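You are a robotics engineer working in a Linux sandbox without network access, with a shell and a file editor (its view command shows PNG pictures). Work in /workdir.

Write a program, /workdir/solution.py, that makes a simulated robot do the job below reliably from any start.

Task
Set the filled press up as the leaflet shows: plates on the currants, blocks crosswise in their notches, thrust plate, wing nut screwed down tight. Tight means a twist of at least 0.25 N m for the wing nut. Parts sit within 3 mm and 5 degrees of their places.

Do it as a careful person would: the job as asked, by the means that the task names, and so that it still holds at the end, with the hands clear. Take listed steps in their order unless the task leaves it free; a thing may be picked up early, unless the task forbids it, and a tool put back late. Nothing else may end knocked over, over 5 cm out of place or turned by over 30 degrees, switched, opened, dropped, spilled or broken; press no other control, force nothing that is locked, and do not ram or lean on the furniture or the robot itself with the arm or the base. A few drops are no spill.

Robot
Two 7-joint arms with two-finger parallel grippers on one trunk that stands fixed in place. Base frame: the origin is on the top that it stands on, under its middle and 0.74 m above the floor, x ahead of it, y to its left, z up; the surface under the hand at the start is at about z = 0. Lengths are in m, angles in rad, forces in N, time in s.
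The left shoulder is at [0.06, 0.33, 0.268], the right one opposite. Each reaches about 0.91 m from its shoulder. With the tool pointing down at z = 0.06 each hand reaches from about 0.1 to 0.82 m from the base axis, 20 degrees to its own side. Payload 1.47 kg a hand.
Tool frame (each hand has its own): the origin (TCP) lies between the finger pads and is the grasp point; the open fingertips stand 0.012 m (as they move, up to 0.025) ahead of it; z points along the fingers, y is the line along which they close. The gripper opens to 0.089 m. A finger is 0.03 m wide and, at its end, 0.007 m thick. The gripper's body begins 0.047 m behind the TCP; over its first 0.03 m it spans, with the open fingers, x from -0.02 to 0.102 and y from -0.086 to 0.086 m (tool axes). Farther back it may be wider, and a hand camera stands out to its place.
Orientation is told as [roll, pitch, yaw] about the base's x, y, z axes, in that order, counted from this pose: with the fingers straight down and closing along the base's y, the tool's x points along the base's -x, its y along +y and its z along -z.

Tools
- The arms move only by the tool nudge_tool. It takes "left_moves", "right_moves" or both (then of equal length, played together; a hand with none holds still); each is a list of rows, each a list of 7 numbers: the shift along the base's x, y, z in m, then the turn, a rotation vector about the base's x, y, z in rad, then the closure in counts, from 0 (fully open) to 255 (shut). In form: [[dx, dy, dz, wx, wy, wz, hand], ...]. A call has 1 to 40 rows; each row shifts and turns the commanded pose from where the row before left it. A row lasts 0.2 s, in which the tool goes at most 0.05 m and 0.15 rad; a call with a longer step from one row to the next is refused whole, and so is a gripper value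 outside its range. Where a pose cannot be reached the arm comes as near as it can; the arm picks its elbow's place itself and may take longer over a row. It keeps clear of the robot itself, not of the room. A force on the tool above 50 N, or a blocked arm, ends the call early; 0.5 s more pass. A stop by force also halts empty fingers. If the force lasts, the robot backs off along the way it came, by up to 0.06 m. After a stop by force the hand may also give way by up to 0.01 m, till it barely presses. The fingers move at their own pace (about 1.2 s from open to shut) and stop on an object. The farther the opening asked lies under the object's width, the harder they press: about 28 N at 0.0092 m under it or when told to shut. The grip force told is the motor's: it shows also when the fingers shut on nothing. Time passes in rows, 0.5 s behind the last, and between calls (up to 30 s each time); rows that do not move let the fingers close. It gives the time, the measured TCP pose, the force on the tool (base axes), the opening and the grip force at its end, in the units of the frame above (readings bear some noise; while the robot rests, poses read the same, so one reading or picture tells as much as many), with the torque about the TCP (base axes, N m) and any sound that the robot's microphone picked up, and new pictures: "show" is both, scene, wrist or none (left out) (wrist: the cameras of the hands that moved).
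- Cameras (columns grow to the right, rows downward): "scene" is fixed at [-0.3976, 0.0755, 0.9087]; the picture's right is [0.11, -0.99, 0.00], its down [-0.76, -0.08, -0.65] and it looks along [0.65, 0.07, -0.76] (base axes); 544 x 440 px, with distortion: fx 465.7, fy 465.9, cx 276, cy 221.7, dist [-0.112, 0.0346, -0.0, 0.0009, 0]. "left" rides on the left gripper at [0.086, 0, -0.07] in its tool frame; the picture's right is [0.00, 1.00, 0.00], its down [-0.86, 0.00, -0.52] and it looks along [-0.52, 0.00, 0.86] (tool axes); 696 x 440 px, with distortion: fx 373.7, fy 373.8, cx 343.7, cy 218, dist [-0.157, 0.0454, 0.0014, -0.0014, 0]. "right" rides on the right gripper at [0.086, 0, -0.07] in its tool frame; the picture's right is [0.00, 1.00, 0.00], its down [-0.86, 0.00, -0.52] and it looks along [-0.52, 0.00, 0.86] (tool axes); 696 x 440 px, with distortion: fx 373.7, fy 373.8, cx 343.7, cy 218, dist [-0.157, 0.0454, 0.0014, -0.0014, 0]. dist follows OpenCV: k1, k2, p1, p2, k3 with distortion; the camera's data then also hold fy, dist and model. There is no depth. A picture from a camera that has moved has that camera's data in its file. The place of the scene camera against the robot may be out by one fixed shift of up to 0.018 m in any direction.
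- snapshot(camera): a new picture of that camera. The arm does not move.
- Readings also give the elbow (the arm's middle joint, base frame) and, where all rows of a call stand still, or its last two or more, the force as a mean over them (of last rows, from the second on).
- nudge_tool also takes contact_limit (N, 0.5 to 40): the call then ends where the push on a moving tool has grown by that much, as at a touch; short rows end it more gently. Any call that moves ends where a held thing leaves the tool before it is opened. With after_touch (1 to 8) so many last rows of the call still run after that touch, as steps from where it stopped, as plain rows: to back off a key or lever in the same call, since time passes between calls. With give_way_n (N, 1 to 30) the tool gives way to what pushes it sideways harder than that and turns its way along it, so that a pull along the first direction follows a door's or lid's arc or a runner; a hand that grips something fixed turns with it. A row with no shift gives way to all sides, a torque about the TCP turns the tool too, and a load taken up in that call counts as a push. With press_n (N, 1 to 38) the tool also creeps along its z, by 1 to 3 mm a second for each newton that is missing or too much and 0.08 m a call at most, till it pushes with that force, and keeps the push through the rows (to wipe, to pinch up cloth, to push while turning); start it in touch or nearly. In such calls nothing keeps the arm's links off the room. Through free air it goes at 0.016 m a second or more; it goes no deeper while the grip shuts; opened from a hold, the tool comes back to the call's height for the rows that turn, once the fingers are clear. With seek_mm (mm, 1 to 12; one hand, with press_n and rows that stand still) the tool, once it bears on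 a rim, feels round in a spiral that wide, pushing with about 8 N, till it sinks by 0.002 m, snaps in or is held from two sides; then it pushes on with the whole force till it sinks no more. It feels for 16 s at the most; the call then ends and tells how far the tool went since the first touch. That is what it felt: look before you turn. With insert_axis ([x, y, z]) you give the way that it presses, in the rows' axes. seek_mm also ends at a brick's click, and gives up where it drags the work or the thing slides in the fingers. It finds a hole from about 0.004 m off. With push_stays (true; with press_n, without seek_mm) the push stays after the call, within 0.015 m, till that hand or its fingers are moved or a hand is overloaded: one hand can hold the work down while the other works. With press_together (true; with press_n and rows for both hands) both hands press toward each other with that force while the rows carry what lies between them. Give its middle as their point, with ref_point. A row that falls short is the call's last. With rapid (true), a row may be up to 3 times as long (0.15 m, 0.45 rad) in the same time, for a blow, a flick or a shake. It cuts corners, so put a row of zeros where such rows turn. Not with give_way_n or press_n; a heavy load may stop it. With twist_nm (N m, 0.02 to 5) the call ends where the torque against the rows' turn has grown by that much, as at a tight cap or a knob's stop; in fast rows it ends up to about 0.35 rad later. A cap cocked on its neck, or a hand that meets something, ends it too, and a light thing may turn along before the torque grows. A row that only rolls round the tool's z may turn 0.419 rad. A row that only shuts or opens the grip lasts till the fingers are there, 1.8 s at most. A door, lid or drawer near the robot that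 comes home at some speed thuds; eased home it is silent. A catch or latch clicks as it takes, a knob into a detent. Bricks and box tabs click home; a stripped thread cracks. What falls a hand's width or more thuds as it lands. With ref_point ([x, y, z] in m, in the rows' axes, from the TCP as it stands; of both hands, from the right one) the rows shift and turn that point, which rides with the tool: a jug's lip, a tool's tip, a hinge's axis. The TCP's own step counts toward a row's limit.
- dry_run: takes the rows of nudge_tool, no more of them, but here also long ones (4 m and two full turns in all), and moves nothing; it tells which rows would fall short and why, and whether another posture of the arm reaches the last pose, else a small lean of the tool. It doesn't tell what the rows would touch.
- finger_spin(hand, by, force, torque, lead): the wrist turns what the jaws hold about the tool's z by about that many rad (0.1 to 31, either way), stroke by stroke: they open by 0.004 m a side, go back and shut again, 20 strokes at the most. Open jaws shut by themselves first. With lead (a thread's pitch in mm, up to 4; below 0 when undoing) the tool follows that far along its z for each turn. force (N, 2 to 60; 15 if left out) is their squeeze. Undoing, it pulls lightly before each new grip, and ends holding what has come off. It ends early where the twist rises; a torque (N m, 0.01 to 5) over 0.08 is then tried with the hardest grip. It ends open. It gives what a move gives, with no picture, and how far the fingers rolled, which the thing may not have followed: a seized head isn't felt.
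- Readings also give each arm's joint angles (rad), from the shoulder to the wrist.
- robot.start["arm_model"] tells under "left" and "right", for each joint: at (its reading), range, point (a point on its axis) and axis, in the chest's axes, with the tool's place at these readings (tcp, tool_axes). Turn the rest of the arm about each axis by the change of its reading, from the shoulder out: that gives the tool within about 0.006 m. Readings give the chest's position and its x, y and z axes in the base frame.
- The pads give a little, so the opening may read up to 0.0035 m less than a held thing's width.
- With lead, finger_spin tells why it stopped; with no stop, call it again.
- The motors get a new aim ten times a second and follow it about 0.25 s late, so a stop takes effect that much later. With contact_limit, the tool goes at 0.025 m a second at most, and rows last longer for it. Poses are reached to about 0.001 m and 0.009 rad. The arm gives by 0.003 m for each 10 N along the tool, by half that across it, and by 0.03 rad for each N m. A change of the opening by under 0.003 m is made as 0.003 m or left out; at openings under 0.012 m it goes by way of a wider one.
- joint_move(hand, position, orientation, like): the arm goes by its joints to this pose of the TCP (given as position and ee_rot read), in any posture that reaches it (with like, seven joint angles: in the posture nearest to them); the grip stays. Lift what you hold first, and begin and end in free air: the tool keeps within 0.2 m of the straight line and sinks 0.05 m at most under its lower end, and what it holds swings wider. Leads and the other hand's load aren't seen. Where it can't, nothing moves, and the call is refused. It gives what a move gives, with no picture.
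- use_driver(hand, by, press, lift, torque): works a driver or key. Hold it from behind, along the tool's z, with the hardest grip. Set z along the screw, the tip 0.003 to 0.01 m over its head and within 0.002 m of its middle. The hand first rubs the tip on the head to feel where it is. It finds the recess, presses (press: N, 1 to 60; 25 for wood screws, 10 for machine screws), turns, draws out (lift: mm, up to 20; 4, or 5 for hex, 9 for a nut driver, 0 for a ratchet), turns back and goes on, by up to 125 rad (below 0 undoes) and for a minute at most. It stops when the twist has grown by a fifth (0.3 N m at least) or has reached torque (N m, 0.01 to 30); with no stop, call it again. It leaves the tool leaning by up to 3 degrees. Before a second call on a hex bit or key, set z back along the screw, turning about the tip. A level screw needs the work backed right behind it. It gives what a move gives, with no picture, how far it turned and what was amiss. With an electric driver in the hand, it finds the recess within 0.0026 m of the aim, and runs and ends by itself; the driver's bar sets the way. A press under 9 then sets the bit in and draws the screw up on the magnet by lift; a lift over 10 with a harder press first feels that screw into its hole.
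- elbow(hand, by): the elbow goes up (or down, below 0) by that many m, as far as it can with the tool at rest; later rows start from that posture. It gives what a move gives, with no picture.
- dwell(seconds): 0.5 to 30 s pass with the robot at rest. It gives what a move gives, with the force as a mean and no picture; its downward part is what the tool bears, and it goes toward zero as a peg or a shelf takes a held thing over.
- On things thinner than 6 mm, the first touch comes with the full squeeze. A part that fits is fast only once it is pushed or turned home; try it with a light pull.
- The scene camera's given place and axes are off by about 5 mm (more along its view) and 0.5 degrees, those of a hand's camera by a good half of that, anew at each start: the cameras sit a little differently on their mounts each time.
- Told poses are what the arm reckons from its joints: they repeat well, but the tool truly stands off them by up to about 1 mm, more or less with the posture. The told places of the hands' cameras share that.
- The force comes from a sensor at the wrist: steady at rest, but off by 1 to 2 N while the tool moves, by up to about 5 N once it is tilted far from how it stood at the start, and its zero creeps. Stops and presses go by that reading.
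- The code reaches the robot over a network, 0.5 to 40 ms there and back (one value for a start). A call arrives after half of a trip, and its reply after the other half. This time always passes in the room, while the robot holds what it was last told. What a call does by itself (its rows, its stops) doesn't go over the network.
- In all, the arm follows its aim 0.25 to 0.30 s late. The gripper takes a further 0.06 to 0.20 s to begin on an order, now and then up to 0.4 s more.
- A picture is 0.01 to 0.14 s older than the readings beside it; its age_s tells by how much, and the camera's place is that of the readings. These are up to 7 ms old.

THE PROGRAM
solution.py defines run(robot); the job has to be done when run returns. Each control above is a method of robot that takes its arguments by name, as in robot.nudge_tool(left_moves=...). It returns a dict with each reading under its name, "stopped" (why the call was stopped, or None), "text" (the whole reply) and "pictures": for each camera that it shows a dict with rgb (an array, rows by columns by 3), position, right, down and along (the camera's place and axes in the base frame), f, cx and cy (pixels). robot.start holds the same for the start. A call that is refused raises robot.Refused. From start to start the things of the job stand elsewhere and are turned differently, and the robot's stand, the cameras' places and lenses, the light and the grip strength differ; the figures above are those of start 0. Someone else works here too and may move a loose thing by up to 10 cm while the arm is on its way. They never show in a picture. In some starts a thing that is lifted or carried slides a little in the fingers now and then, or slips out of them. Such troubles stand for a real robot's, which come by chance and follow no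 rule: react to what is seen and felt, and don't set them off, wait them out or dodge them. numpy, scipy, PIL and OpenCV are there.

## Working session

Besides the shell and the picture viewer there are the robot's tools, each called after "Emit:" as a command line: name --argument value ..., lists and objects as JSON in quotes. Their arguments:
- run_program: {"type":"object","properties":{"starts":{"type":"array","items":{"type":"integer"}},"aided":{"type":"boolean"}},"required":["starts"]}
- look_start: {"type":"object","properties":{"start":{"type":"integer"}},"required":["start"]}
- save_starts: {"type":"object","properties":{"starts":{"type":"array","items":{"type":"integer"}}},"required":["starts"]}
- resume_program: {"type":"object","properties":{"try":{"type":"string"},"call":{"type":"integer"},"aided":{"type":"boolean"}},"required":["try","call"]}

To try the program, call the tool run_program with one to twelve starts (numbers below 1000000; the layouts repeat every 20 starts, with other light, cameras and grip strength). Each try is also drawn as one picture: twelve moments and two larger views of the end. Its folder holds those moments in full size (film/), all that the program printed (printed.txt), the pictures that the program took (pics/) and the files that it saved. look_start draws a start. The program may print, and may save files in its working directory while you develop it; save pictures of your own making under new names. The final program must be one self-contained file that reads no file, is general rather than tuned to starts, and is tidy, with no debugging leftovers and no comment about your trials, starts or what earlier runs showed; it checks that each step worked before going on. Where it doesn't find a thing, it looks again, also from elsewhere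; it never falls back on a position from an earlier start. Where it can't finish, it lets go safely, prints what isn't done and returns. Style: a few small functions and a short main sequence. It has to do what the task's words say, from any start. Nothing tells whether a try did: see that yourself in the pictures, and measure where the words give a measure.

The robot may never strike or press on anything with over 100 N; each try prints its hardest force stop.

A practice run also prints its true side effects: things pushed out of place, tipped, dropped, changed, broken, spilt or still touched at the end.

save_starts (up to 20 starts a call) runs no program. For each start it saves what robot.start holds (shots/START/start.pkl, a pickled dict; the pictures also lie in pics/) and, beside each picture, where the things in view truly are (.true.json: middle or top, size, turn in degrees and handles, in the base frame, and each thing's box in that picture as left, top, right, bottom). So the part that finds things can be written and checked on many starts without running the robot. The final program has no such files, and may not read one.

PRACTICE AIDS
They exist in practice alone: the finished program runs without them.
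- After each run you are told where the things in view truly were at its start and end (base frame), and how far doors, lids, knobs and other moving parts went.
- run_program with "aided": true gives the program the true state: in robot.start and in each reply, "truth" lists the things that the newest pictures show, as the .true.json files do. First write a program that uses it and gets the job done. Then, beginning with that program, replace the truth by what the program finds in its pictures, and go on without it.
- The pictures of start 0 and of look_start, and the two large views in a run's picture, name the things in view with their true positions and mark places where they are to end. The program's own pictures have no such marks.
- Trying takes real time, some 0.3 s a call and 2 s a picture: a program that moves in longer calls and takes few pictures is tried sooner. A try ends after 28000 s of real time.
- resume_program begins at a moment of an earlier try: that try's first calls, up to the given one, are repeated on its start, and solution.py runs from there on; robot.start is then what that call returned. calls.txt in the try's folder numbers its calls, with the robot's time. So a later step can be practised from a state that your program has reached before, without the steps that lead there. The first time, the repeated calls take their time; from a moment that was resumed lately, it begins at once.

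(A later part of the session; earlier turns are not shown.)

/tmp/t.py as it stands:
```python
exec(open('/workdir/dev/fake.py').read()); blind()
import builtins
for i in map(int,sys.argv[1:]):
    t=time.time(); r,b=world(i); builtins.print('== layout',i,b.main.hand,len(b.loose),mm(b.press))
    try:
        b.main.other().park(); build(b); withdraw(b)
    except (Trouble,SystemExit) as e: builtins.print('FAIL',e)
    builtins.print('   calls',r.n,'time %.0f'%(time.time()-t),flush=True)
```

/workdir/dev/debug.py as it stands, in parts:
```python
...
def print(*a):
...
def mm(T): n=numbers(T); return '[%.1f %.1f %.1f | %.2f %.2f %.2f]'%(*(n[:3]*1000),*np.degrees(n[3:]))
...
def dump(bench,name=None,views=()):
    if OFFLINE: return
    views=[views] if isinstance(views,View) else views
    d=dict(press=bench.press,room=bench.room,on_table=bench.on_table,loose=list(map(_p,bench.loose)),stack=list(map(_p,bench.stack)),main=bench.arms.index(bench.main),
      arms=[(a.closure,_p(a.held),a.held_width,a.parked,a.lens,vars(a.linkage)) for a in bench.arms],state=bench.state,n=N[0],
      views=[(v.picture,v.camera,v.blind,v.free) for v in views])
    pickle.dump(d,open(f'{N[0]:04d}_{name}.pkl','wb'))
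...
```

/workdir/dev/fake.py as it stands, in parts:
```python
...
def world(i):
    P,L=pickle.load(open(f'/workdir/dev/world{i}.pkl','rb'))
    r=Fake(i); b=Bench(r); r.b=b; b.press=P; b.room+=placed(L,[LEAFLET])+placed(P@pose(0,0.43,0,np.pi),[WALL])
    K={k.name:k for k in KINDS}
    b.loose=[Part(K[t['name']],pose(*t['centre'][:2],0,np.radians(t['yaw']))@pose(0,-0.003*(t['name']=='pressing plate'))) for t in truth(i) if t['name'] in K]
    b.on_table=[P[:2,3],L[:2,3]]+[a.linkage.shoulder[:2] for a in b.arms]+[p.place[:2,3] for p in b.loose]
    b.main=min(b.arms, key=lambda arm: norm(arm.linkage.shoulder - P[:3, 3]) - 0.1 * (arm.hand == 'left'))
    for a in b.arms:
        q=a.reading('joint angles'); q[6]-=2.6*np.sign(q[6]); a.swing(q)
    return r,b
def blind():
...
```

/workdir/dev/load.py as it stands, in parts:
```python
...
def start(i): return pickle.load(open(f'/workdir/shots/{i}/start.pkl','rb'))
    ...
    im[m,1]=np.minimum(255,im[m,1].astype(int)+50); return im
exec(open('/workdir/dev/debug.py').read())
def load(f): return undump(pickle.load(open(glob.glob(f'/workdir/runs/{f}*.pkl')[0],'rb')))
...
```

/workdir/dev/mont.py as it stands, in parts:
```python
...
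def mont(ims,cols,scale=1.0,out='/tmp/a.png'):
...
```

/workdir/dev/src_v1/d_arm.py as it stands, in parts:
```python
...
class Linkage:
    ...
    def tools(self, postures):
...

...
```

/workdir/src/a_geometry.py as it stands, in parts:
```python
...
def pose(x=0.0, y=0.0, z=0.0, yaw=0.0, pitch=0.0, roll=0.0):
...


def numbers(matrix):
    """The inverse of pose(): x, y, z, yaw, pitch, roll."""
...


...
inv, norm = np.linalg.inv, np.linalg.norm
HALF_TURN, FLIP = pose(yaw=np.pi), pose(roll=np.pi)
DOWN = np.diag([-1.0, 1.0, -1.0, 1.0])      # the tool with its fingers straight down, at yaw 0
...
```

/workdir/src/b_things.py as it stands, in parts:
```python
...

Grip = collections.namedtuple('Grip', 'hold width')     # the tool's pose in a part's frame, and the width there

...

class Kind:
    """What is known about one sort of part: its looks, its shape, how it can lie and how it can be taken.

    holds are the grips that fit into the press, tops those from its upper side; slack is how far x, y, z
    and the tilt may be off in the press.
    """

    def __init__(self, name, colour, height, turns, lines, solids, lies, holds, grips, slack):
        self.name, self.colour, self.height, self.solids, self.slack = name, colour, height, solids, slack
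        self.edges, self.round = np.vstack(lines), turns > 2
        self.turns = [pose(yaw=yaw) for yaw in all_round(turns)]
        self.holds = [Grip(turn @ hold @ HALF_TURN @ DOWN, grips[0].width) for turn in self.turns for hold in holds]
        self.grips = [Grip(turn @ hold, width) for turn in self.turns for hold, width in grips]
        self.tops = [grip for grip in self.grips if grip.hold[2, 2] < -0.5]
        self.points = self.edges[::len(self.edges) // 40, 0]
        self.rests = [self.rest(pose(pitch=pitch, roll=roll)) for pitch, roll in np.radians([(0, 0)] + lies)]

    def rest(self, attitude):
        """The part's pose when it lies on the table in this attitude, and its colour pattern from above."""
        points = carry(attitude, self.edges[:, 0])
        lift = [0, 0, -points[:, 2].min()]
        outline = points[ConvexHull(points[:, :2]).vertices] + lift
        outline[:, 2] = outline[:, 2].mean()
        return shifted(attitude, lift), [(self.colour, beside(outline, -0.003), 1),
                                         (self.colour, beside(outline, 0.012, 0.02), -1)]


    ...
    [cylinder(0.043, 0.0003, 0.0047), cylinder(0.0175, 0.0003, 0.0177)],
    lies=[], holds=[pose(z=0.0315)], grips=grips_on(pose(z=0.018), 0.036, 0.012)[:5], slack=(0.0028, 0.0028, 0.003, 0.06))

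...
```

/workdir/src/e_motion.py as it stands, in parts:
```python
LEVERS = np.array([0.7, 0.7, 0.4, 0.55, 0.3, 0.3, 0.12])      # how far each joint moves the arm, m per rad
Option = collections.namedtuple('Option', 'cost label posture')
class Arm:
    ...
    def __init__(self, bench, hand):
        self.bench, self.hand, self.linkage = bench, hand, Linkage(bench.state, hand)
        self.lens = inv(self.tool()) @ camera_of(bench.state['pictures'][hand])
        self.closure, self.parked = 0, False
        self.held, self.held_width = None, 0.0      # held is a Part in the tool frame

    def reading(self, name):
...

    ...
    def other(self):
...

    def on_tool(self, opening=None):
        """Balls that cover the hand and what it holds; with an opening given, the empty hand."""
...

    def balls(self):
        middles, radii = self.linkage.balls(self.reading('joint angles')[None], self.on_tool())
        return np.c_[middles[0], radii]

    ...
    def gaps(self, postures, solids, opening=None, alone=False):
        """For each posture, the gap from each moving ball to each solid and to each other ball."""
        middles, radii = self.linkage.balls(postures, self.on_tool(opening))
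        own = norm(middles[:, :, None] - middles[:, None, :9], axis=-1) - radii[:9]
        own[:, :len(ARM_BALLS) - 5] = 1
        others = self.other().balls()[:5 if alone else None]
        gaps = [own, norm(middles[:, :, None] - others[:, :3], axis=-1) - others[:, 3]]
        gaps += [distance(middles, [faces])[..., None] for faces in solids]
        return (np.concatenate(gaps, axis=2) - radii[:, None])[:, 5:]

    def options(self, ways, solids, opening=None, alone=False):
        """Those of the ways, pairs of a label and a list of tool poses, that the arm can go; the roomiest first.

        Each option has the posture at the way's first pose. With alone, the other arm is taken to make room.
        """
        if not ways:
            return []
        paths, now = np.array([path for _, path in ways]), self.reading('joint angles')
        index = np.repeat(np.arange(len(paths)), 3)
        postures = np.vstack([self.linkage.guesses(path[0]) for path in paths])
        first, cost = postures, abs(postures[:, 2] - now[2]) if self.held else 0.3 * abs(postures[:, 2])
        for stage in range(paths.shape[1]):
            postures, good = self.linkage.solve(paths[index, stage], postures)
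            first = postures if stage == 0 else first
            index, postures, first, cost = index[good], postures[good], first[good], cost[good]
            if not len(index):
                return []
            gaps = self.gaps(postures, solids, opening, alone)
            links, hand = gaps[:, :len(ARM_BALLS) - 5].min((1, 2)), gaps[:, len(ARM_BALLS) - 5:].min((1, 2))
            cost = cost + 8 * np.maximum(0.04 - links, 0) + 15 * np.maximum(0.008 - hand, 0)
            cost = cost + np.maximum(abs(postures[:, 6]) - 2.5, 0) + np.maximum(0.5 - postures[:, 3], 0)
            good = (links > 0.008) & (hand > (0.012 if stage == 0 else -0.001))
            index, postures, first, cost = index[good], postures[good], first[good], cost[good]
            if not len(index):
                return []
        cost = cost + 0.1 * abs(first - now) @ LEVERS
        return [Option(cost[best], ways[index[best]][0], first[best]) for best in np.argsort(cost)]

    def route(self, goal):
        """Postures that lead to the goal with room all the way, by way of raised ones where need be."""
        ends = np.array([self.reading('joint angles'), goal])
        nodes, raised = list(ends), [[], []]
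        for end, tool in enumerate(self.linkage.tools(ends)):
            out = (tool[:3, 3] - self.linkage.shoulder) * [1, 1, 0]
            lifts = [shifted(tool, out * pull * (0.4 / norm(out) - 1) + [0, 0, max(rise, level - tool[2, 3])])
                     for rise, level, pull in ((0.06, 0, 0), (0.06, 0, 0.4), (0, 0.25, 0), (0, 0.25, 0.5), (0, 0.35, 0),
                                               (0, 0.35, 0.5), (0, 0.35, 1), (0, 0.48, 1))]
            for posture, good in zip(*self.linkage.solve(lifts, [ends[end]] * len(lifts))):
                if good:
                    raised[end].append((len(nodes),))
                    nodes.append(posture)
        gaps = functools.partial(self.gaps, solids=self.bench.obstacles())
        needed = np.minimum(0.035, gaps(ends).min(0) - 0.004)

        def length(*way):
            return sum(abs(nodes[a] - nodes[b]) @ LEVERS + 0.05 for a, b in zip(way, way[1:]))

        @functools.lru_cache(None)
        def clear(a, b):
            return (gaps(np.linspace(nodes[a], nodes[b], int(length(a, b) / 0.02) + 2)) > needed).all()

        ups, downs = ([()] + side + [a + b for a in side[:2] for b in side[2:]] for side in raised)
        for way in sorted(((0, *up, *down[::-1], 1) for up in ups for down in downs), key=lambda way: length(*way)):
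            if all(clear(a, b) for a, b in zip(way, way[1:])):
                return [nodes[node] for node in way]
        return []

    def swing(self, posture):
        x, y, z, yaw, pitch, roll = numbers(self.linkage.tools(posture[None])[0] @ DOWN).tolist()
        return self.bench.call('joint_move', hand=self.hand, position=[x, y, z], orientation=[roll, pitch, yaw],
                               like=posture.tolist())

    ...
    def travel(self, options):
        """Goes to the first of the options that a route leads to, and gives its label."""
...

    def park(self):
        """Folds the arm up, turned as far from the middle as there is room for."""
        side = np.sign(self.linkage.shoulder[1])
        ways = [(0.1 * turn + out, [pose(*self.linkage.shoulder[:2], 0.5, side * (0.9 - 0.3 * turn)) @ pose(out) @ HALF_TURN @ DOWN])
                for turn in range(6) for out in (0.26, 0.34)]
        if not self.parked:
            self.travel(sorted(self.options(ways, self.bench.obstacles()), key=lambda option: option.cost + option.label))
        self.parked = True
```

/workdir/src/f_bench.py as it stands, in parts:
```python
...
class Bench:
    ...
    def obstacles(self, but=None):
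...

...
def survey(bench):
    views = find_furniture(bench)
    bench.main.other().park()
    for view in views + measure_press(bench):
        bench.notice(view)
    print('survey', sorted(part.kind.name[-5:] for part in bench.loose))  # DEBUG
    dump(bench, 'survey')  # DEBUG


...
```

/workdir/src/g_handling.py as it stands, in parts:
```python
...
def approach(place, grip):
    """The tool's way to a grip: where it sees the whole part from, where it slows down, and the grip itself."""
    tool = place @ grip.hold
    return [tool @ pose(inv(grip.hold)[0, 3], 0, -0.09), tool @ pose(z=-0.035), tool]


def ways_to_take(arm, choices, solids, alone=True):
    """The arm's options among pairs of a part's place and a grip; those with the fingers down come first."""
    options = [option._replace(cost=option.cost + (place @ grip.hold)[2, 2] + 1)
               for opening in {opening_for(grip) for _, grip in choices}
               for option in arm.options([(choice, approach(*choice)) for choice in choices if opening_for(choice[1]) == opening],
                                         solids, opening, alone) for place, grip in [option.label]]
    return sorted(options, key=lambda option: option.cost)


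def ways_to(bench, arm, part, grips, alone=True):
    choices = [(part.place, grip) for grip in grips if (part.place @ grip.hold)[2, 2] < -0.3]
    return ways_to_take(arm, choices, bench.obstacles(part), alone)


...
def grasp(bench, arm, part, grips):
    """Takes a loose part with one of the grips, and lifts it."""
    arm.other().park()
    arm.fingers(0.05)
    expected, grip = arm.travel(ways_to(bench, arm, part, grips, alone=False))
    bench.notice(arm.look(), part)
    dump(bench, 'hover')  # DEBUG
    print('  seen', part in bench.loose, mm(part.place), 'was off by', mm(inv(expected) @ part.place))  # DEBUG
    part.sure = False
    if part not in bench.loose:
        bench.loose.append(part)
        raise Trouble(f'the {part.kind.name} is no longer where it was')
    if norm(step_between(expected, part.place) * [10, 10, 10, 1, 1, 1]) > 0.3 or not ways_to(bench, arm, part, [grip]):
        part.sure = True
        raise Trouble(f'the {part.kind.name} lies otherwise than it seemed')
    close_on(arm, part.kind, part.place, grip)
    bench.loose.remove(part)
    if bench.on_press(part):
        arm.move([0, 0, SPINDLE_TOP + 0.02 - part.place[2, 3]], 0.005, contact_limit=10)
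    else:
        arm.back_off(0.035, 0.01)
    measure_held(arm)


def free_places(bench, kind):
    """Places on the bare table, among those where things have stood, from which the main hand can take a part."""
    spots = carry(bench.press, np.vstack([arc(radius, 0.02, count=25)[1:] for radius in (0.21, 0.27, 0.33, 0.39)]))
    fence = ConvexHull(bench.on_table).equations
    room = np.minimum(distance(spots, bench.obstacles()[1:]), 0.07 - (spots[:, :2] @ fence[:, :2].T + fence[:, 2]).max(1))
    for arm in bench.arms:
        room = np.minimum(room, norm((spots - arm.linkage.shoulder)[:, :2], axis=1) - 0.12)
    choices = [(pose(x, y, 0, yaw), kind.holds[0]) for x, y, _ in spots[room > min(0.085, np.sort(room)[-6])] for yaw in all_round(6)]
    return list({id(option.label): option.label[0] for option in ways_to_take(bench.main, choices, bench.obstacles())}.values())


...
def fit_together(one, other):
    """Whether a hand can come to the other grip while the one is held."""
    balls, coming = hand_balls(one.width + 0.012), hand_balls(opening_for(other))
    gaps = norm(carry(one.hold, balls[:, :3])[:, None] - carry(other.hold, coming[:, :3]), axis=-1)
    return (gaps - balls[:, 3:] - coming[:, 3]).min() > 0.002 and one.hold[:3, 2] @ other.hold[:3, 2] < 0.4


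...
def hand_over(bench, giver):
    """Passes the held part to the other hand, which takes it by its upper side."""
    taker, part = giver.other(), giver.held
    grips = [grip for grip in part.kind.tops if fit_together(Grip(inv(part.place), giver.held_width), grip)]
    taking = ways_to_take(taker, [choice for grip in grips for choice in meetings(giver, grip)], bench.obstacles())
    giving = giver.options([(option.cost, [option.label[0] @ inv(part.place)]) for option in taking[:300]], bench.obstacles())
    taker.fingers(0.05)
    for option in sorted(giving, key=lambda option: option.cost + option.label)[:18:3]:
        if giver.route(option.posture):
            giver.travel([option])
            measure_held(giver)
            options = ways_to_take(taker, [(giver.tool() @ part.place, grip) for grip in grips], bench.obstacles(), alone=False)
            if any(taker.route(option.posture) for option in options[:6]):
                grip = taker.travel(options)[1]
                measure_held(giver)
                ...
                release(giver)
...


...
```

```bash
cd /workdir && python3 - <<'EOF'
p='src/e_motion.py'; s=open(p).read()
old=s[s.index("        gaps = functools.partial"):s.index("    def swing")]
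new='''        gaps = functools.partial(self.gaps, solids=self.bench.obstacles())
        at_ends = gaps(ends).min(0)

        def length(*way):
            return sum(abs(nodes[a] - nodes[b]) @ LEVERS + 0.05 for a, b in zip(way, way[1:]))

        @functools.lru_cache(None)
        def room(a, b):
            """The least gap on a leg, of those that are narrower than at the route's ends."""
            on_leg = gaps(np.linspace(nodes[a], nodes[b], int(length(a, b) / 0.02) + 2)).min(0)
            return on_leg[on_leg < at_ends - 0.004].min(initial=1)

        ups, downs = ([()] + side + [a + b for a in side[:2] for b in side[2:]] for side in raised)
        ways = sorted(((0, *up, *down[::-1], 1) for up in ups for down in downs), key=lambda way: length(*way))
        for margin, way in itertools.product((0.035, 0.022, 0.012), ways):
            if all(room(a, b) > margin for a, b in zip(way, way[1:])):
                return [nodes[node] for node in way]
        return []

'''
s=s.replace(old,new); open(p,'w').write(s)
EOF
export OMP_NUM_THREADS=1; (timeout 570 python3 /tmp/t.py 0 1 2 3 4 5 6 7 8 9 > /tmp/o1.txt 2>&1 &  timeout 570 python3 /tmp/t.py 10 11 12 13 14 15 16 17 18 19 > /tmp/o2.txt 2>&1; wait); cat /tmp/o1.txt /tmp/o2.txt | awk '!s[$0]++' | cut -c1-220
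```

```text
== layout 0 left 10 [350.0 220.0 0.0 | -135.00 0.00 0.00]
BRING left press block  [310.0 354.0 0.0 | -78.00 0.00 0.00] [65]
  put aside [295.6 422.8 0.0 | -60.00 0.00 0.00] 1.00
BRING left press block  [141.0 192.0 0.0 | 133.00 0.00 0.00] [94]
  put aside [185.0 -65.8 0.0 | 180.00 0.00 0.00] 1.00
BRING left press block  [134.0 41.0 0.0 | 41.00 0.00 0.00] [133]
  put aside [215.0 -13.8 0.0 | 60.00 -0.00 0.00] 1.00
BRING left press block  [53.0 -180.0 0.0 | 91.00 0.00 0.00] [161]
     no way: 0 ['take', 'bring_near', 'grasp'] [300.5 224.2 311.5 | 135.00 0.00 0.00] [ 0.4152 -0.7524  0.      2.4303 -0.0001  1.4636 -0.3702] 
Trying again: the left arm finds no clear way.
BRING left press block  [53.0 -180.0 0.0 | 91.00 0.00 0.00] [162]
BRING left press block  [53.0 -180.0 0.0 | 91.00 0.00 0.00] [163]
BRING left press block  [53.0 -180.0 0.0 | 91.00 0.00 0.00] [164]
BRING left press block  [53.0 -180.0 0.0 | 91.00 0.00 0.00] [165]
BRING left press block  [53.0 -180.0 0.0 | 91.00 0.00 0.00] [166]
BRING left press block  [53.0 -180.0 0.0 | 91.00 0.00 0.00] [167]
BRING left press block  [53.0 -180.0 0.0 | 91.00 0.00 0.00] [168]
BRING left press block  [53.0 -180.0 0.0 | 91.00 0.00 0.00] [169]
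BRING left press block  [53.0 -180.0 0.0 | 91.00 0.00 0.00] [170]
BRING left press block  [53.0 -180.0 0.0 | 91.00 0.00 0.00] [171]
BRING left press block  [53.0 -180.0 0.0 | 91.00 0.00 0.00] [172]
BRING left press block  [53.0 -180.0 0.0 | 91.00 0.00 0.00] [173]
BRING left press block  [53.0 -180.0 0.0 | 91.00 0.00 0.00] [174]
FAIL the blocks from layer 3 up, the thrust plate and the wing nut are not in place
   calls 175 time 21
== layout 1 left 10 [410.0 220.0 0.0 | -135.00 0.00 0.00]
BRING right press block  [280.0 273.0 0.0 | 99.00 0.00 0.00] [304]
  put aside [261.5 71.5 0.0 | -60.00 0.00 0.00] 1.00
BRING left wing nut  [762.0 486.0 0.0 | -72.00 0.00 0.00] [356]
  !! nudge short left [689.5 502.3 139.1 | 60.00 25.78 0.00] [-0.3752  1.0362  0.      0.7252  0.2751  1.7057 -2.4738]
  put aside [685.8 495.8 0.0 | 60.00 0.00 0.00] 1.00
   calls 223 time 19
== layout 2 left 10 [415.0 220.0 0.0 | -135.00 0.00 0.00]
   calls 168 time 12
== layout 3 left 10 [415.0 215.0 0.0 | -135.00 0.00 0.00]
BRING left press block  [567.0 231.0 0.0 | 37.00 0.00 0.00] [679]
  put aside [563.5 363.5 0.0 | 180.00 0.00 0.00] 1.00
   calls 191 time 13
== layout 4 left 10 [450.0 -40.0 0.0 | 180.00 0.00 0.00]
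BRING right pressing plate  [643.3 -123.0 0.0 | 174.00 0.00 0.00] [776]
  put aside [660.0 -40.0 0.0 | -120.00 0.00 0.00] 1.00
     no way: 0 ['fill', 'take', 'grasp'] [482.0 -78.0 283.5 | -90.00 0.00 0.00] [0.7689 0.39   0.     1.3715 0.     1.3801 2.3396] 
FAIL the blocks from layer 2 up, the thrust plate and the wing nut are not in place
   calls 100 time 7
== layout 5 left 10 [415.0 220.0 0.0 | -135.00 0.00 0.00]
BRING left press block  [114.0 -175.0 0.0 | 58.00 0.00 0.00] [934]
  put aside [220.0 -117.7 0.0 | 60.00 0.00 0.00] 1.00
BRING right press block  [134.0 140.0 0.0 | 31.00 0.00 0.00] [963]
  put aside [212.2 165.6 0.0 | -120.00 0.00 0.00] 1.00
BRING left press block  [215.0 315.0 0.0 | 69.00 0.00 0.00] [997]
  put aside [266.5 368.5 0.0 | -120.00 0.00 0.00] 1.00
   calls 212 time 16
== layout 6 left 10 [415.0 220.0 0.0 | -135.00 0.00 0.00]
   calls 175 time 10
== layout 7 left 10 [450.0 -40.0 0.0 | 180.00 0.00 0.00]
BRING right pressing plate  [663.9 -65.1 0.0 | -45.00 0.00 0.00] [1261]
  put aside [660.0 -40.0 0.0 | -60.00 0.00 0.00] 1.00
     no way: 0 ['fill', 'take', 'grasp'] [412.0 -72.0 297.5 | 180.00 0.00 0.00] [0.8519 0.1914 0.     1.6059 0.0001 1.3443 0.8518] 
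   calls 130 time 9
== layout 8 left 10 [415.0 215.0 0.0 | -135.00 0.00 0.00]
BRING left press block  [224.0 295.0 0.0 | -92.00 0.00 0.00] [1470]
  put aside [212.2 160.6 0.0 | 120.00 0.00 -0.00] 1.00
Trying again: neither hand can take the press block as it lies.
   calls 128 time 20
== layout 9 left 10 [415.0 225.0 0.0 | -135.00 0.00 0.00]
BRING left wing nut  [785.0 483.0 0.0 | 27.00 0.00 0.00] [1659]
  put aside [580.0 510.8 0.0 | -60.00 0.00 0.00] 1.00
   calls 197 time 16
== layout 10 left 10 [415.0 220.0 0.0 | -135.00 0.00 0.00]
BRING left press block  [70.0 -117.0 0.0 | 83.00 0.00 0.00] [110]
     no way: 0 ['take', 'bring_near', 'grasp'] [365.5 224.2 311.5 | 135.00 0.00 0.00] [ 1.1613 -0.6859 -0.6     2.2774 -0.3678  1.4658 -0.0705] 
BRING left press block  [70.0 -117.0 0.0 | 83.00 0.00 0.00] [111]
BRING left press block  [70.0 -117.0 0.0 | 83.00 0.00 0.00] [112]
BRING left press block  [70.0 -117.0 0.0 | 83.00 0.00 0.00] [113]
BRING left press block  [70.0 -117.0 0.0 | 83.00 0.00 0.00] [114]
BRING left press block  [70.0 -117.0 0.0 | 83.00 0.00 0.00] [115]
BRING left press block  [70.0 -117.0 0.0 | 83.00 0.00 0.00] [116]
BRING left press block  [70.0 -117.0 0.0 | 83.00 0.00 0.00] [117]
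BRING left press block  [70.0 -117.0 0.0 | 83.00 0.00 0.00] [118]
BRING left press block  [70.0 -117.0 0.0 | 83.00 0.00 0.00] [119]
BRING left press block  [70.0 -117.0 0.0 | 83.00 0.00 0.00] [120]
BRING left press block  [70.0 -117.0 0.0 | 83.00 0.00 0.00] [121]
BRING left press block  [70.0 -117.0 0.0 | 83.00 0.00 0.00] [122]
BRING left press block  [70.0 -117.0 0.0 | 83.00 0.00 0.00] [123]
BRING left press block  [70.0 -117.0 0.0 | 83.00 0.00 0.00] [124]
   calls 125 time 13
== layout 11 left 10 [345.0 150.0 0.0 | -135.00 0.00 0.00]
     no way: 0 ['fill', 'take', 'grasp'] [295.5 154.2 283.5 | 135.00 0.00 0.00] [ 0.6412 -0.6416  0.      2.4464  0.      1.3369 -0.1441] 
FAIL the blocks from layer 1 up, the thrust plate and the wing nut are not in place
   calls 63 time 5
== layout 12 left 10 [380.0 185.0 0.0 | -135.00 0.00 0.00]
     no way: 0 ['fill', 'take', 'grasp'] [330.5 189.2 283.5 | 135.00 0.00 0.00] [ 0.4793 -0.5997  0.      2.419   0.      1.3222 -0.306 ] 
   calls 62 time 5
== layout 13 left 10 [415.0 220.0 0.0 | -135.00 0.00 0.00]
BRING right press block  [216.0 244.0 0.0 | -175.00 0.00 0.00] [361]
     no way: 0 ['take', 'bring_near', 'grasp'] [320.1 -329.9 500.0 | 180.00 0.00 0.00] [-0.0001 -0.5365  0.      1.7238  0.0001  1.9542 -0.    ] 
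Trying again: the right arm finds no clear way.
BRING right press block  [216.0 244.0 0.0 | -175.00 0.00 0.00] [363]
BRING right press block  [216.0 244.0 0.0 | -175.00 0.00 0.00] [364]
BRING right press block  [216.0 244.0 0.0 | -175.00 0.00 0.00] [365]
BRING right press block  [216.0 244.0 0.0 | -175.00 0.00 0.00] [366]
BRING right press block  [216.0 244.0 0.0 | -175.00 0.00 0.00] [367]
BRING right press block  [216.0 244.0 0.0 | -175.00 0.00 0.00] [368]
BRING right press block  [216.0 244.0 0.0 | -175.00 0.00 0.00] [369]
BRING right press block  [216.0 244.0 0.0 | -175.00 0.00 0.00] [370]
BRING right press block  [216.0 244.0 0.0 | -175.00 0.00 0.00] [371]
BRING right press block  [216.0 244.0 0.0 | -175.00 0.00 0.00] [372]
BRING right press block  [216.0 244.0 0.0 | -175.00 0.00 0.00] [373]
BRING right press block  [216.0 244.0 0.0 | -175.00 0.00 0.00] [374]
BRING right press block  [216.0 244.0 0.0 | -175.00 0.00 0.00] [375]
BRING right press block  [216.0 244.0 0.0 | -175.00 0.00 0.00] [376]
   calls 127 time 13
== layout 14 left 10 [410.0 225.0 0.0 | -135.00 0.00 0.00]
BRING left press block  [34.0 -102.0 0.0 | 46.00 0.00 0.00] [485]
  put aside [215.0 -112.7 0.0 | 60.00 0.00 0.00] 1.00
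Trying again: neither hand can take the wing nut as it lies.
FAIL the wing nut is not on the spindle
   calls 154 time 20
== layout 15 left 10 [415.0 220.0 0.0 | -135.00 0.00 0.00]
BRING left press block  [119.0 -45.0 0.0 | -137.00 0.00 0.00] [643]
  put aside [181.7 -13.3 0.0 | -120.00 0.00 0.00] 1.00
BRING left wing nut  [794.0 455.0 0.0 | -119.00 0.00 0.00] [688]
  put aside [648.3 453.3 0.0 | 120.00 0.00 -0.00] 1.00
   calls 199 time 16
== layout 16 left 10 [350.0 220.0 0.0 | -135.00 0.00 0.00]
     no way: 0 ['fill', 'take', 'grasp'] [300.5 224.2 283.5 | 135.00 0.00 0.00] [ 0.4141 -0.7611  0.      2.5146 -0.      1.3883 -0.3713] 
   calls 80 time 4
== layout 17 left 10 [450.0 -35.0 0.0 | 180.00 0.00 0.00]
BRING right pressing plate  [689.3 -126.5 0.0 | -34.00 0.00 0.00] [828]
  put aside [631.9 70.0 0.0 | -60.00 0.00 0.00] 1.00
BRING left press block  [128.0 6.0 0.0 | -137.00 0.00 0.00] [923]
  put aside [180.0 -35.0 0.0 | -120.00 0.00 0.00] 1.00
   calls 142 time 18
== layout 18 left 10 [450.0 -45.0 0.0 | 180.00 0.00 0.00]
BRING right pressing plate  [630.7 -129.1 0.0 | 167.00 0.00 0.00] [970]
  put aside [285.0 240.8 0.0 | -120.00 0.00 0.00] 1.00
     no way: 0 ['fill', 'take', 'grasp'] [482.0 -7.0 283.5 | 90.00 0.00 0.00] [ 0.6738  0.2125  0.      1.6183  0.      1.3108 -0.897 ] 
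   calls 97 time 11
== layout 19 left 10 [380.0 255.0 0.0 | -135.00 0.00 0.00]
BRING left pressing plate  [526.4 304.5 0.0 | -148.00 0.00 0.00] [1066]
  put aside [561.9 360.0 0.0 | -120.00 0.00 0.00] 1.00
BRING right press block  [214.0 299.0 0.0 | 124.00 0.00 0.00] [1160]
     no way: 0 ['take', 'bring_near', 'grasp'] [308.4 -253.2 500.0 | -162.81 0.00 0.00] [ 0.3001 -0.5364  0.      1.7235  0.      1.9547  0.0001] 
BRING right press block  [214.0 299.0 0.0 | 124.00 0.00 0.00] [1163]
BRING right press block  [214.0 299.0 0.0 | 124.00 0.00 0.00] [1164]
BRING right press block  [214.0 299.0 0.0 | 124.00 0.00 0.00] [1165]
BRING right press block  [214.0 299.0 0.0 | 124.00 0.00 0.00] [1166]
BRING right press block  [214.0 299.0 0.0 | 124.00 0.00 0.00] [1167]
BRING right press block  [214.0 299.0 0.0 | 124.00 0.00 0.00] [1168]
BRING right press block  [214.0 299.0 0.0 | 124.00 0.00 0.00] [1169]
BRING right press block  [214.0 299.0 0.0 | 124.00 0.00 0.00] [1170]
BRING right press block  [214.0 299.0 0.0 | 124.00 0.00 0.00] [1171]
BRING right press block  [214.0 299.0 0.0 | 124.00 0.00 0.00] [1172]
BRING right press block  [214.0 299.0 0.0 | 124.00 0.00 0.00] [1173]
BRING right press block  [214.0 299.0 0.0 | 124.00 0.00 0.00] [1174]
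BRING right press block  [214.0 299.0 0.0 | 124.00 0.00 0.00] [1175]
BRING right press block  [214.0 299.0 0.0 | 124.00 0.00 0.00] [1176]
BRING right press block  [214.0 299.0 0.0 | 124.00 0.00 0.00] [1177]
   calls 129 time 18
```

```bash
cd /workdir && cat > /tmp/t2.py <<'EOF'
exec(open('/workdir/dev/fake.py').read())
ims=[]
for i in (8,14,11,19):
    r,b=world(i); print(i,[(p.kind.name[-5:],(p.place[:2,3]*1000).round(),round(np.degrees(numbers(p.place)[3]))) for p in b.loose], [a.linkage.shoulder for a in b.arms])
    ims.append(start(i)['pictures']['scene']['rgb'][:,:,::-1])
mont(ims,2,1.3)
EOF
python3 /tmp/t2.py
```

```text
8 [('plate', array([493., 496.]), -102), ('plate', array([635., 369.]), 173), ('block', array([224., 295.]), -92), ('block', array([196., 131.]), -99), ('block', array([82., 59.]), 112), ('block', array([355., -10.]), -3), ('block', array([ 363., -176.]), -139), ('block', array([205., -61.]), -156), ('plate', array([688., 596.]), 51), ('g nut', array([755., 494.]), 44)] [array([0.0601, 0.3301, 0.268 ]), array([ 0.0601, -0.3299,  0.268 ])]
14 [('plate', array([408., 406.]), 90), ('plate', array([632., 384.]), 6), ('block', array([575.,  87.]), 5), ('block', array([ 402., -112.]), -66), ('block', array([229.,  -2.]), 30), ('block', array([225., 131.]), -113), ('block', array([491.,  -6.]), -70), ('block', array([  34., -102.]), 46), ('plate', array([585., 601.]), -28), ('g nut', array([751., 542.]), 113)] [array([0.0599, 0.33  , 0.268 ]), array([ 0.0599, -0.33  ,  0.268 ])]
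11 [('plate', array([325., 341.]), -99), ('plate', array([562., 291.]), -114), ('block', array([197.,  73.]), 38), ('block', array([182., -16.]), -140), ('block', array([296., -87.]), -87), ('block', array([ 317., -216.]), -41), ('block', array([170., 157.]), -123), ('block', array([ 108., -144.]), -40), ('plate', array([554., 479.]), -138), ('g nut', array([679., 385.]), -116)] [array([0.06  , 0.33  , 0.2681]), array([ 0.06  , -0.33  ,  0.2681])]
19 [('plate', array([513., 496.]), 164), ('plate', array([526., 305.]), -148), ('block', array([390., 404.]), -144), ('block', array([99., 84.]), 135), ('block', array([214., 299.]), 124), ('block', array([168., 258.]), -41), ('block', array([318., -13.]), 60), ('block', array([248., 118.]), 156), ('plate', array([663., 557.]), 150), ('g nut', array([717., 422.]), 144)] [array([0.06 , 0.33 , 0.268]), array([ 0.06 , -0.33 ,  0.268])]
```

View /tmp/a.png

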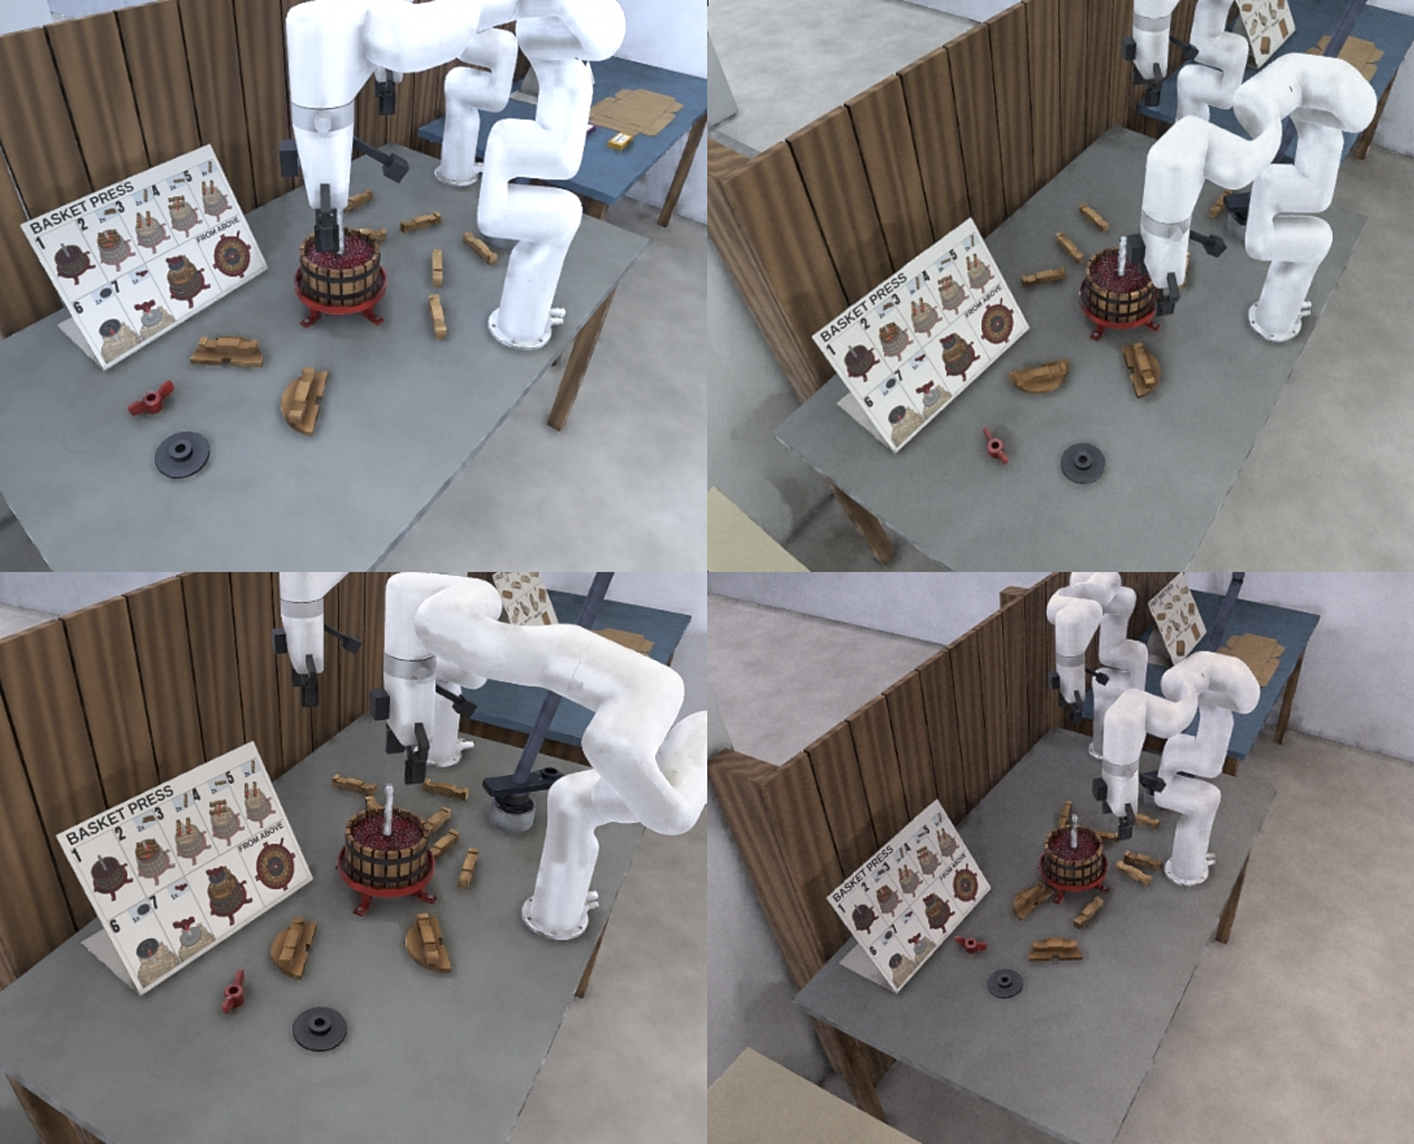

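```bash
cd /workdir && python3 - <<'EOF'
p='src/b_things.py'; s=open(p).read()
old=s[s.index("Grip = collections"):s.index("class Kind")]
new='''# The tool's pose in a held part's frame, the part's width there, and how far the fingers lean sideways as they take it.
Grip = collections.namedtuple('Grip', 'hold width lean')


def grips_on(face, width, depth):
    """Straight, pitched and leaning grips from above a face, with the fingertips this deep below it."""
    slants = [(0, 0)] + [(sign * pitch, sign * lean) for sign in (1, -1) for pitch, lean in ((0.45, 0), (0.9, 0), (0, 0.3))]
    return [Grip(face @ pose(0, 0, 0.025 * np.cos(pitch) + 0.015 * abs(np.sin(pitch)) - depth, yaw, pitch) @ DOWN, width, lean)
            for yaw in (0, np.pi) for pitch, lean in slants]


'''
s=s.replace(old,new)
s=s.replace('''        self.holds = [Grip(turn @ hold @ HALF_TURN @ DOWN, grips[0].width) for turn in self.turns for hold in holds]
        self.grips = [Grip(turn @ hold, width) for turn in self.turns for hold, width in grips]
''','''        self.holds = [Grip(turn @ hold @ HALF_TURN @ DOWN, grips[0].width, lean)
                      for turn in self.turns for hold in holds for lean in (0, 0.15, -0.15)]
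        self.grips = [grip._replace(hold=turn @ grip.hold) for turn in self.turns for grip in grips]
''')
s=s.replace("grips_on(pose(z=0.018), 0.036, 0.012)[:5]","grips_on(pose(z=0.018), 0.036, 0.012)[:3]")
open(p,'w').write(s)

p='src/g_handling.py'; s=open(p).read()
s=s.replace('''    tool = place @ grip.hold
    return [tool''','''    tool = place @ grip.hold @ pose(z=0.015) @ pose(z=-0.015 * (1 + abs(grip.lean)), roll=grip.lean) @ pose()
    return [tool'''.replace("pose(z=0.015) @ pose(z=-0.015 * (1 + abs(grip.lean)), roll=grip.lean) @ pose()","pose(z=0.018, roll=grip.lean) @ pose(z=-0.018)"))
s=s.replace("option.cost + (place @ grip.hold)[2, 2] + 1)","option.cost + (place @ grip.hold)[2, 2] + 1 + 3 * abs(grip.lean))")
s=s.replace("Grip(inv(part.place), giver.held_width)","Grip(inv(part.place), giver.held_width, 0)")
s=s.replace("and one.hold[:3, 2] @ other.hold[:3, 2] < 0.4","and one.hold[:3, 2] @ other.hold[:3, 2] < 0.4 and not other.lean")
s=s.replace("def ways_to(bench, arm, part, grips, alone=True):","def ways_to(bench, arm, part, grips):").replace("bench.obstacles(part), alone)","bench.obstacles(part))").replace("part, grips, alone=False))","part, grips))")
open(p,'w').write(s)

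p='src/e_motion.py'; s=open(p).read()
s=s.replace("self.closure, self.parked = 0, False","self.closure, self.parked, self.rest = 0, False, None")
s=s.replace('''    def balls(self):
        middles, radii = self.linkage.balls(self.reading('joint angles')[None], self.on_tool())
''','''    def balls(self, resting=False):
        posture = self.rest if resting and self.rest is not None else self.reading('joint angles')
        middles, radii = self.linkage.balls(posture[None], self.on_tool())
''')
s=s.replace("others = self.other().balls()[:5 if alone else None]","others = self.other().balls(resting=alone)")
s=s.replace("With alone, the other arm is taken to make room.","With alone, the other arm is taken to be parked.")
old=s[s.index("    def park"):]
new='''    def find_rest(self):
        """Chooses where the arm parks: folded up, high, and turned as far from the middle as there is room for."""
        side = np.sign(self.linkage.shoulder[1]) * self.linkage.sense
        postures = np.array([[side * bearing, -0.5, 0, fold, 0, 1.9, 0] for bearing in np.linspace(0.9, -0.6, 6) for fold in (1.6, 0.8)])
        room = self.gaps(postures, self.bench.room, 0.089).min((1, 2))
        self.rest = postures[np.minimum(room, 0.04).argmax()]

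    def park(self):
        if not self.parked:
            self.travel([Option(0, None, self.rest)])
        self.parked = True
'''
s=s.replace(old,new); open(p,'w').write(s)
p='src/f_bench.py'; s=open(p).read()
s=s.replace('''    bench.main.other().park()
    for view in views + measure''','''    for arm in bench.arms:
        arm.find_rest()
    bench.main.other().park()
    for view in views + measure'''); open(p,'w').write(s)
p='dev/fake.py'; s=open(p).read()
s=s.replace("a.swing(q)\n","a.swing(q); a.find_rest()\n"); open(p,'w').write(s)
p='dev/debug.py'; s=open(p).read()
s=s.replace("a.held_width,a.parked,","a.held_width,(a.parked,a.rest),").replace("a.held_width,(a.parked,a.rest),a.lens=b","a.held_width,(a.parked,a.rest),a.lens=b"); open(p,'w').write(s)
EOF
grep -n "parked" dev/debug.py | cut -c1-200; cat > /tmp/t2.py <<'EOF'
exec(open('/workdir/dev/fake.py').read())
for i in (0,4,11,13,19):
    r,b=world(i)
    for a in b.arms:
        P=np.array([[s*bb,-0.5,0,f,0,1.9,0] for s in [np.sign(a.linkage.shoulder[1])*a.linkage.sense] for bb in np.linspace(0.9,-0.6,6) for f in (1.6,0.8)])
        print(i,a.hand,a.rest,mm(a.linkage.tools(a.rest[None])[0]@DOWN),a.gaps(P,b.room,0.089).min((1,2)).round(2))
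EOF
python3 /tmp/t2.py
```

```text
27:      arms=[(a.closure,_p(a.held),a.held_width,(a.parked,a.rest),a.lens,vars(a.linkage)) for a in bench.arms],state=bench.state,n=N[0],
34:        a=Arm.__new__(Arm); a.bench,a.hand,a.closure,a.held,a.held_width,(a.parked,a.rest),a.lens=b,h,c,_u(held),w,pk,l; a.linkage=Linkage.__new__(Linkage); vars(a.linkage).update(v); b.arms.append
0 left [-0.9 -0.5  0.   1.6  0.   1.9  0. ] [237.5 554.0 541.2 | -128.43 8.11 0.00] [0.16 0.16 0.16 0.16 0.15 0.15 0.14 0.14 0.14 0.14 0.12 0.15]
0 right [-0.9 -0.5  0.   0.8  0.   1.9  0. ] [170.1 -468.5 816.6 | 128.43 53.94 -0.01] [-0.02  0.16 -0.02  0.16 -0.02  0.15  0.01  0.14  0.06  0.14  0.13  0.15]
4 left [-0.9 -0.5  0.   1.6  0.   1.9  0. ] [237.8 553.9 541.2 | -128.43 8.11 -0.00] [0.16 0.16 0.16 0.16 0.15 0.15 0.14 0.14 0.14 0.14 0.15 0.15]
4 right [-0.9 -0.5  0.   0.8  0.   1.9  0. ] [170.1 -468.6 816.8 | 128.43 53.94 -0.00] [-0.02  0.13 -0.02  0.09  0.01  0.06  0.03  0.03  0.    0.   -0.02 -0.02]
11 left [-0.9 -0.5  0.   1.6  0.   1.9  0. ] [237.6 553.8 541.3 | -128.44 8.12 0.00] [0.16 0.16 0.16 0.16 0.15 0.15 0.14 0.14 0.14 0.14 0.11 0.15]
11 right [-0.9 -0.5  0.   0.8  0.   1.9  0. ] [170.0 -468.7 816.7 | 128.44 53.95 0.00] [0.01 0.16 0.01 0.16 0.02 0.15 0.05 0.14 0.1  0.14 0.15 0.15]
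13 left [-0.9 -0.5  0.   1.6  0.   1.9  0. ] [237.7 554.0 541.2 | -128.44 8.10 -0.00] [0.16 0.16 0.16 0.16 0.15 0.15 0.14 0.14 0.14 0.14 0.1  0.15]
13 right [-0.9 -0.5  0.   0.8  0.   1.9  0. ] [170.2 -468.6 816.7 | 128.44 53.95 0.01] [0.01 0.16 0.01 0.16 0.02 0.15 0.05 0.14 0.1  0.14 0.15 0.15]
19 left [-0.9 -0.5  0.   1.6  0.   1.9  0. ] [237.5 553.9 541.2 | -128.43 8.12 0.00] [0.16 0.16 0.16 0.16 0.15 0.15 0.14 0.14 0.09 0.14 0.03 0.15]
19 right [-0.9 -0.5  0.   0.8  0.   1.9  0. ] [170.0 -468.7 816.8 | 128.43 53.96 -0.01] [-0.02  0.16 -0.02  0.16 -0.02  0.15  0.01  0.14  0.05  0.14  0.13  0.15]
```

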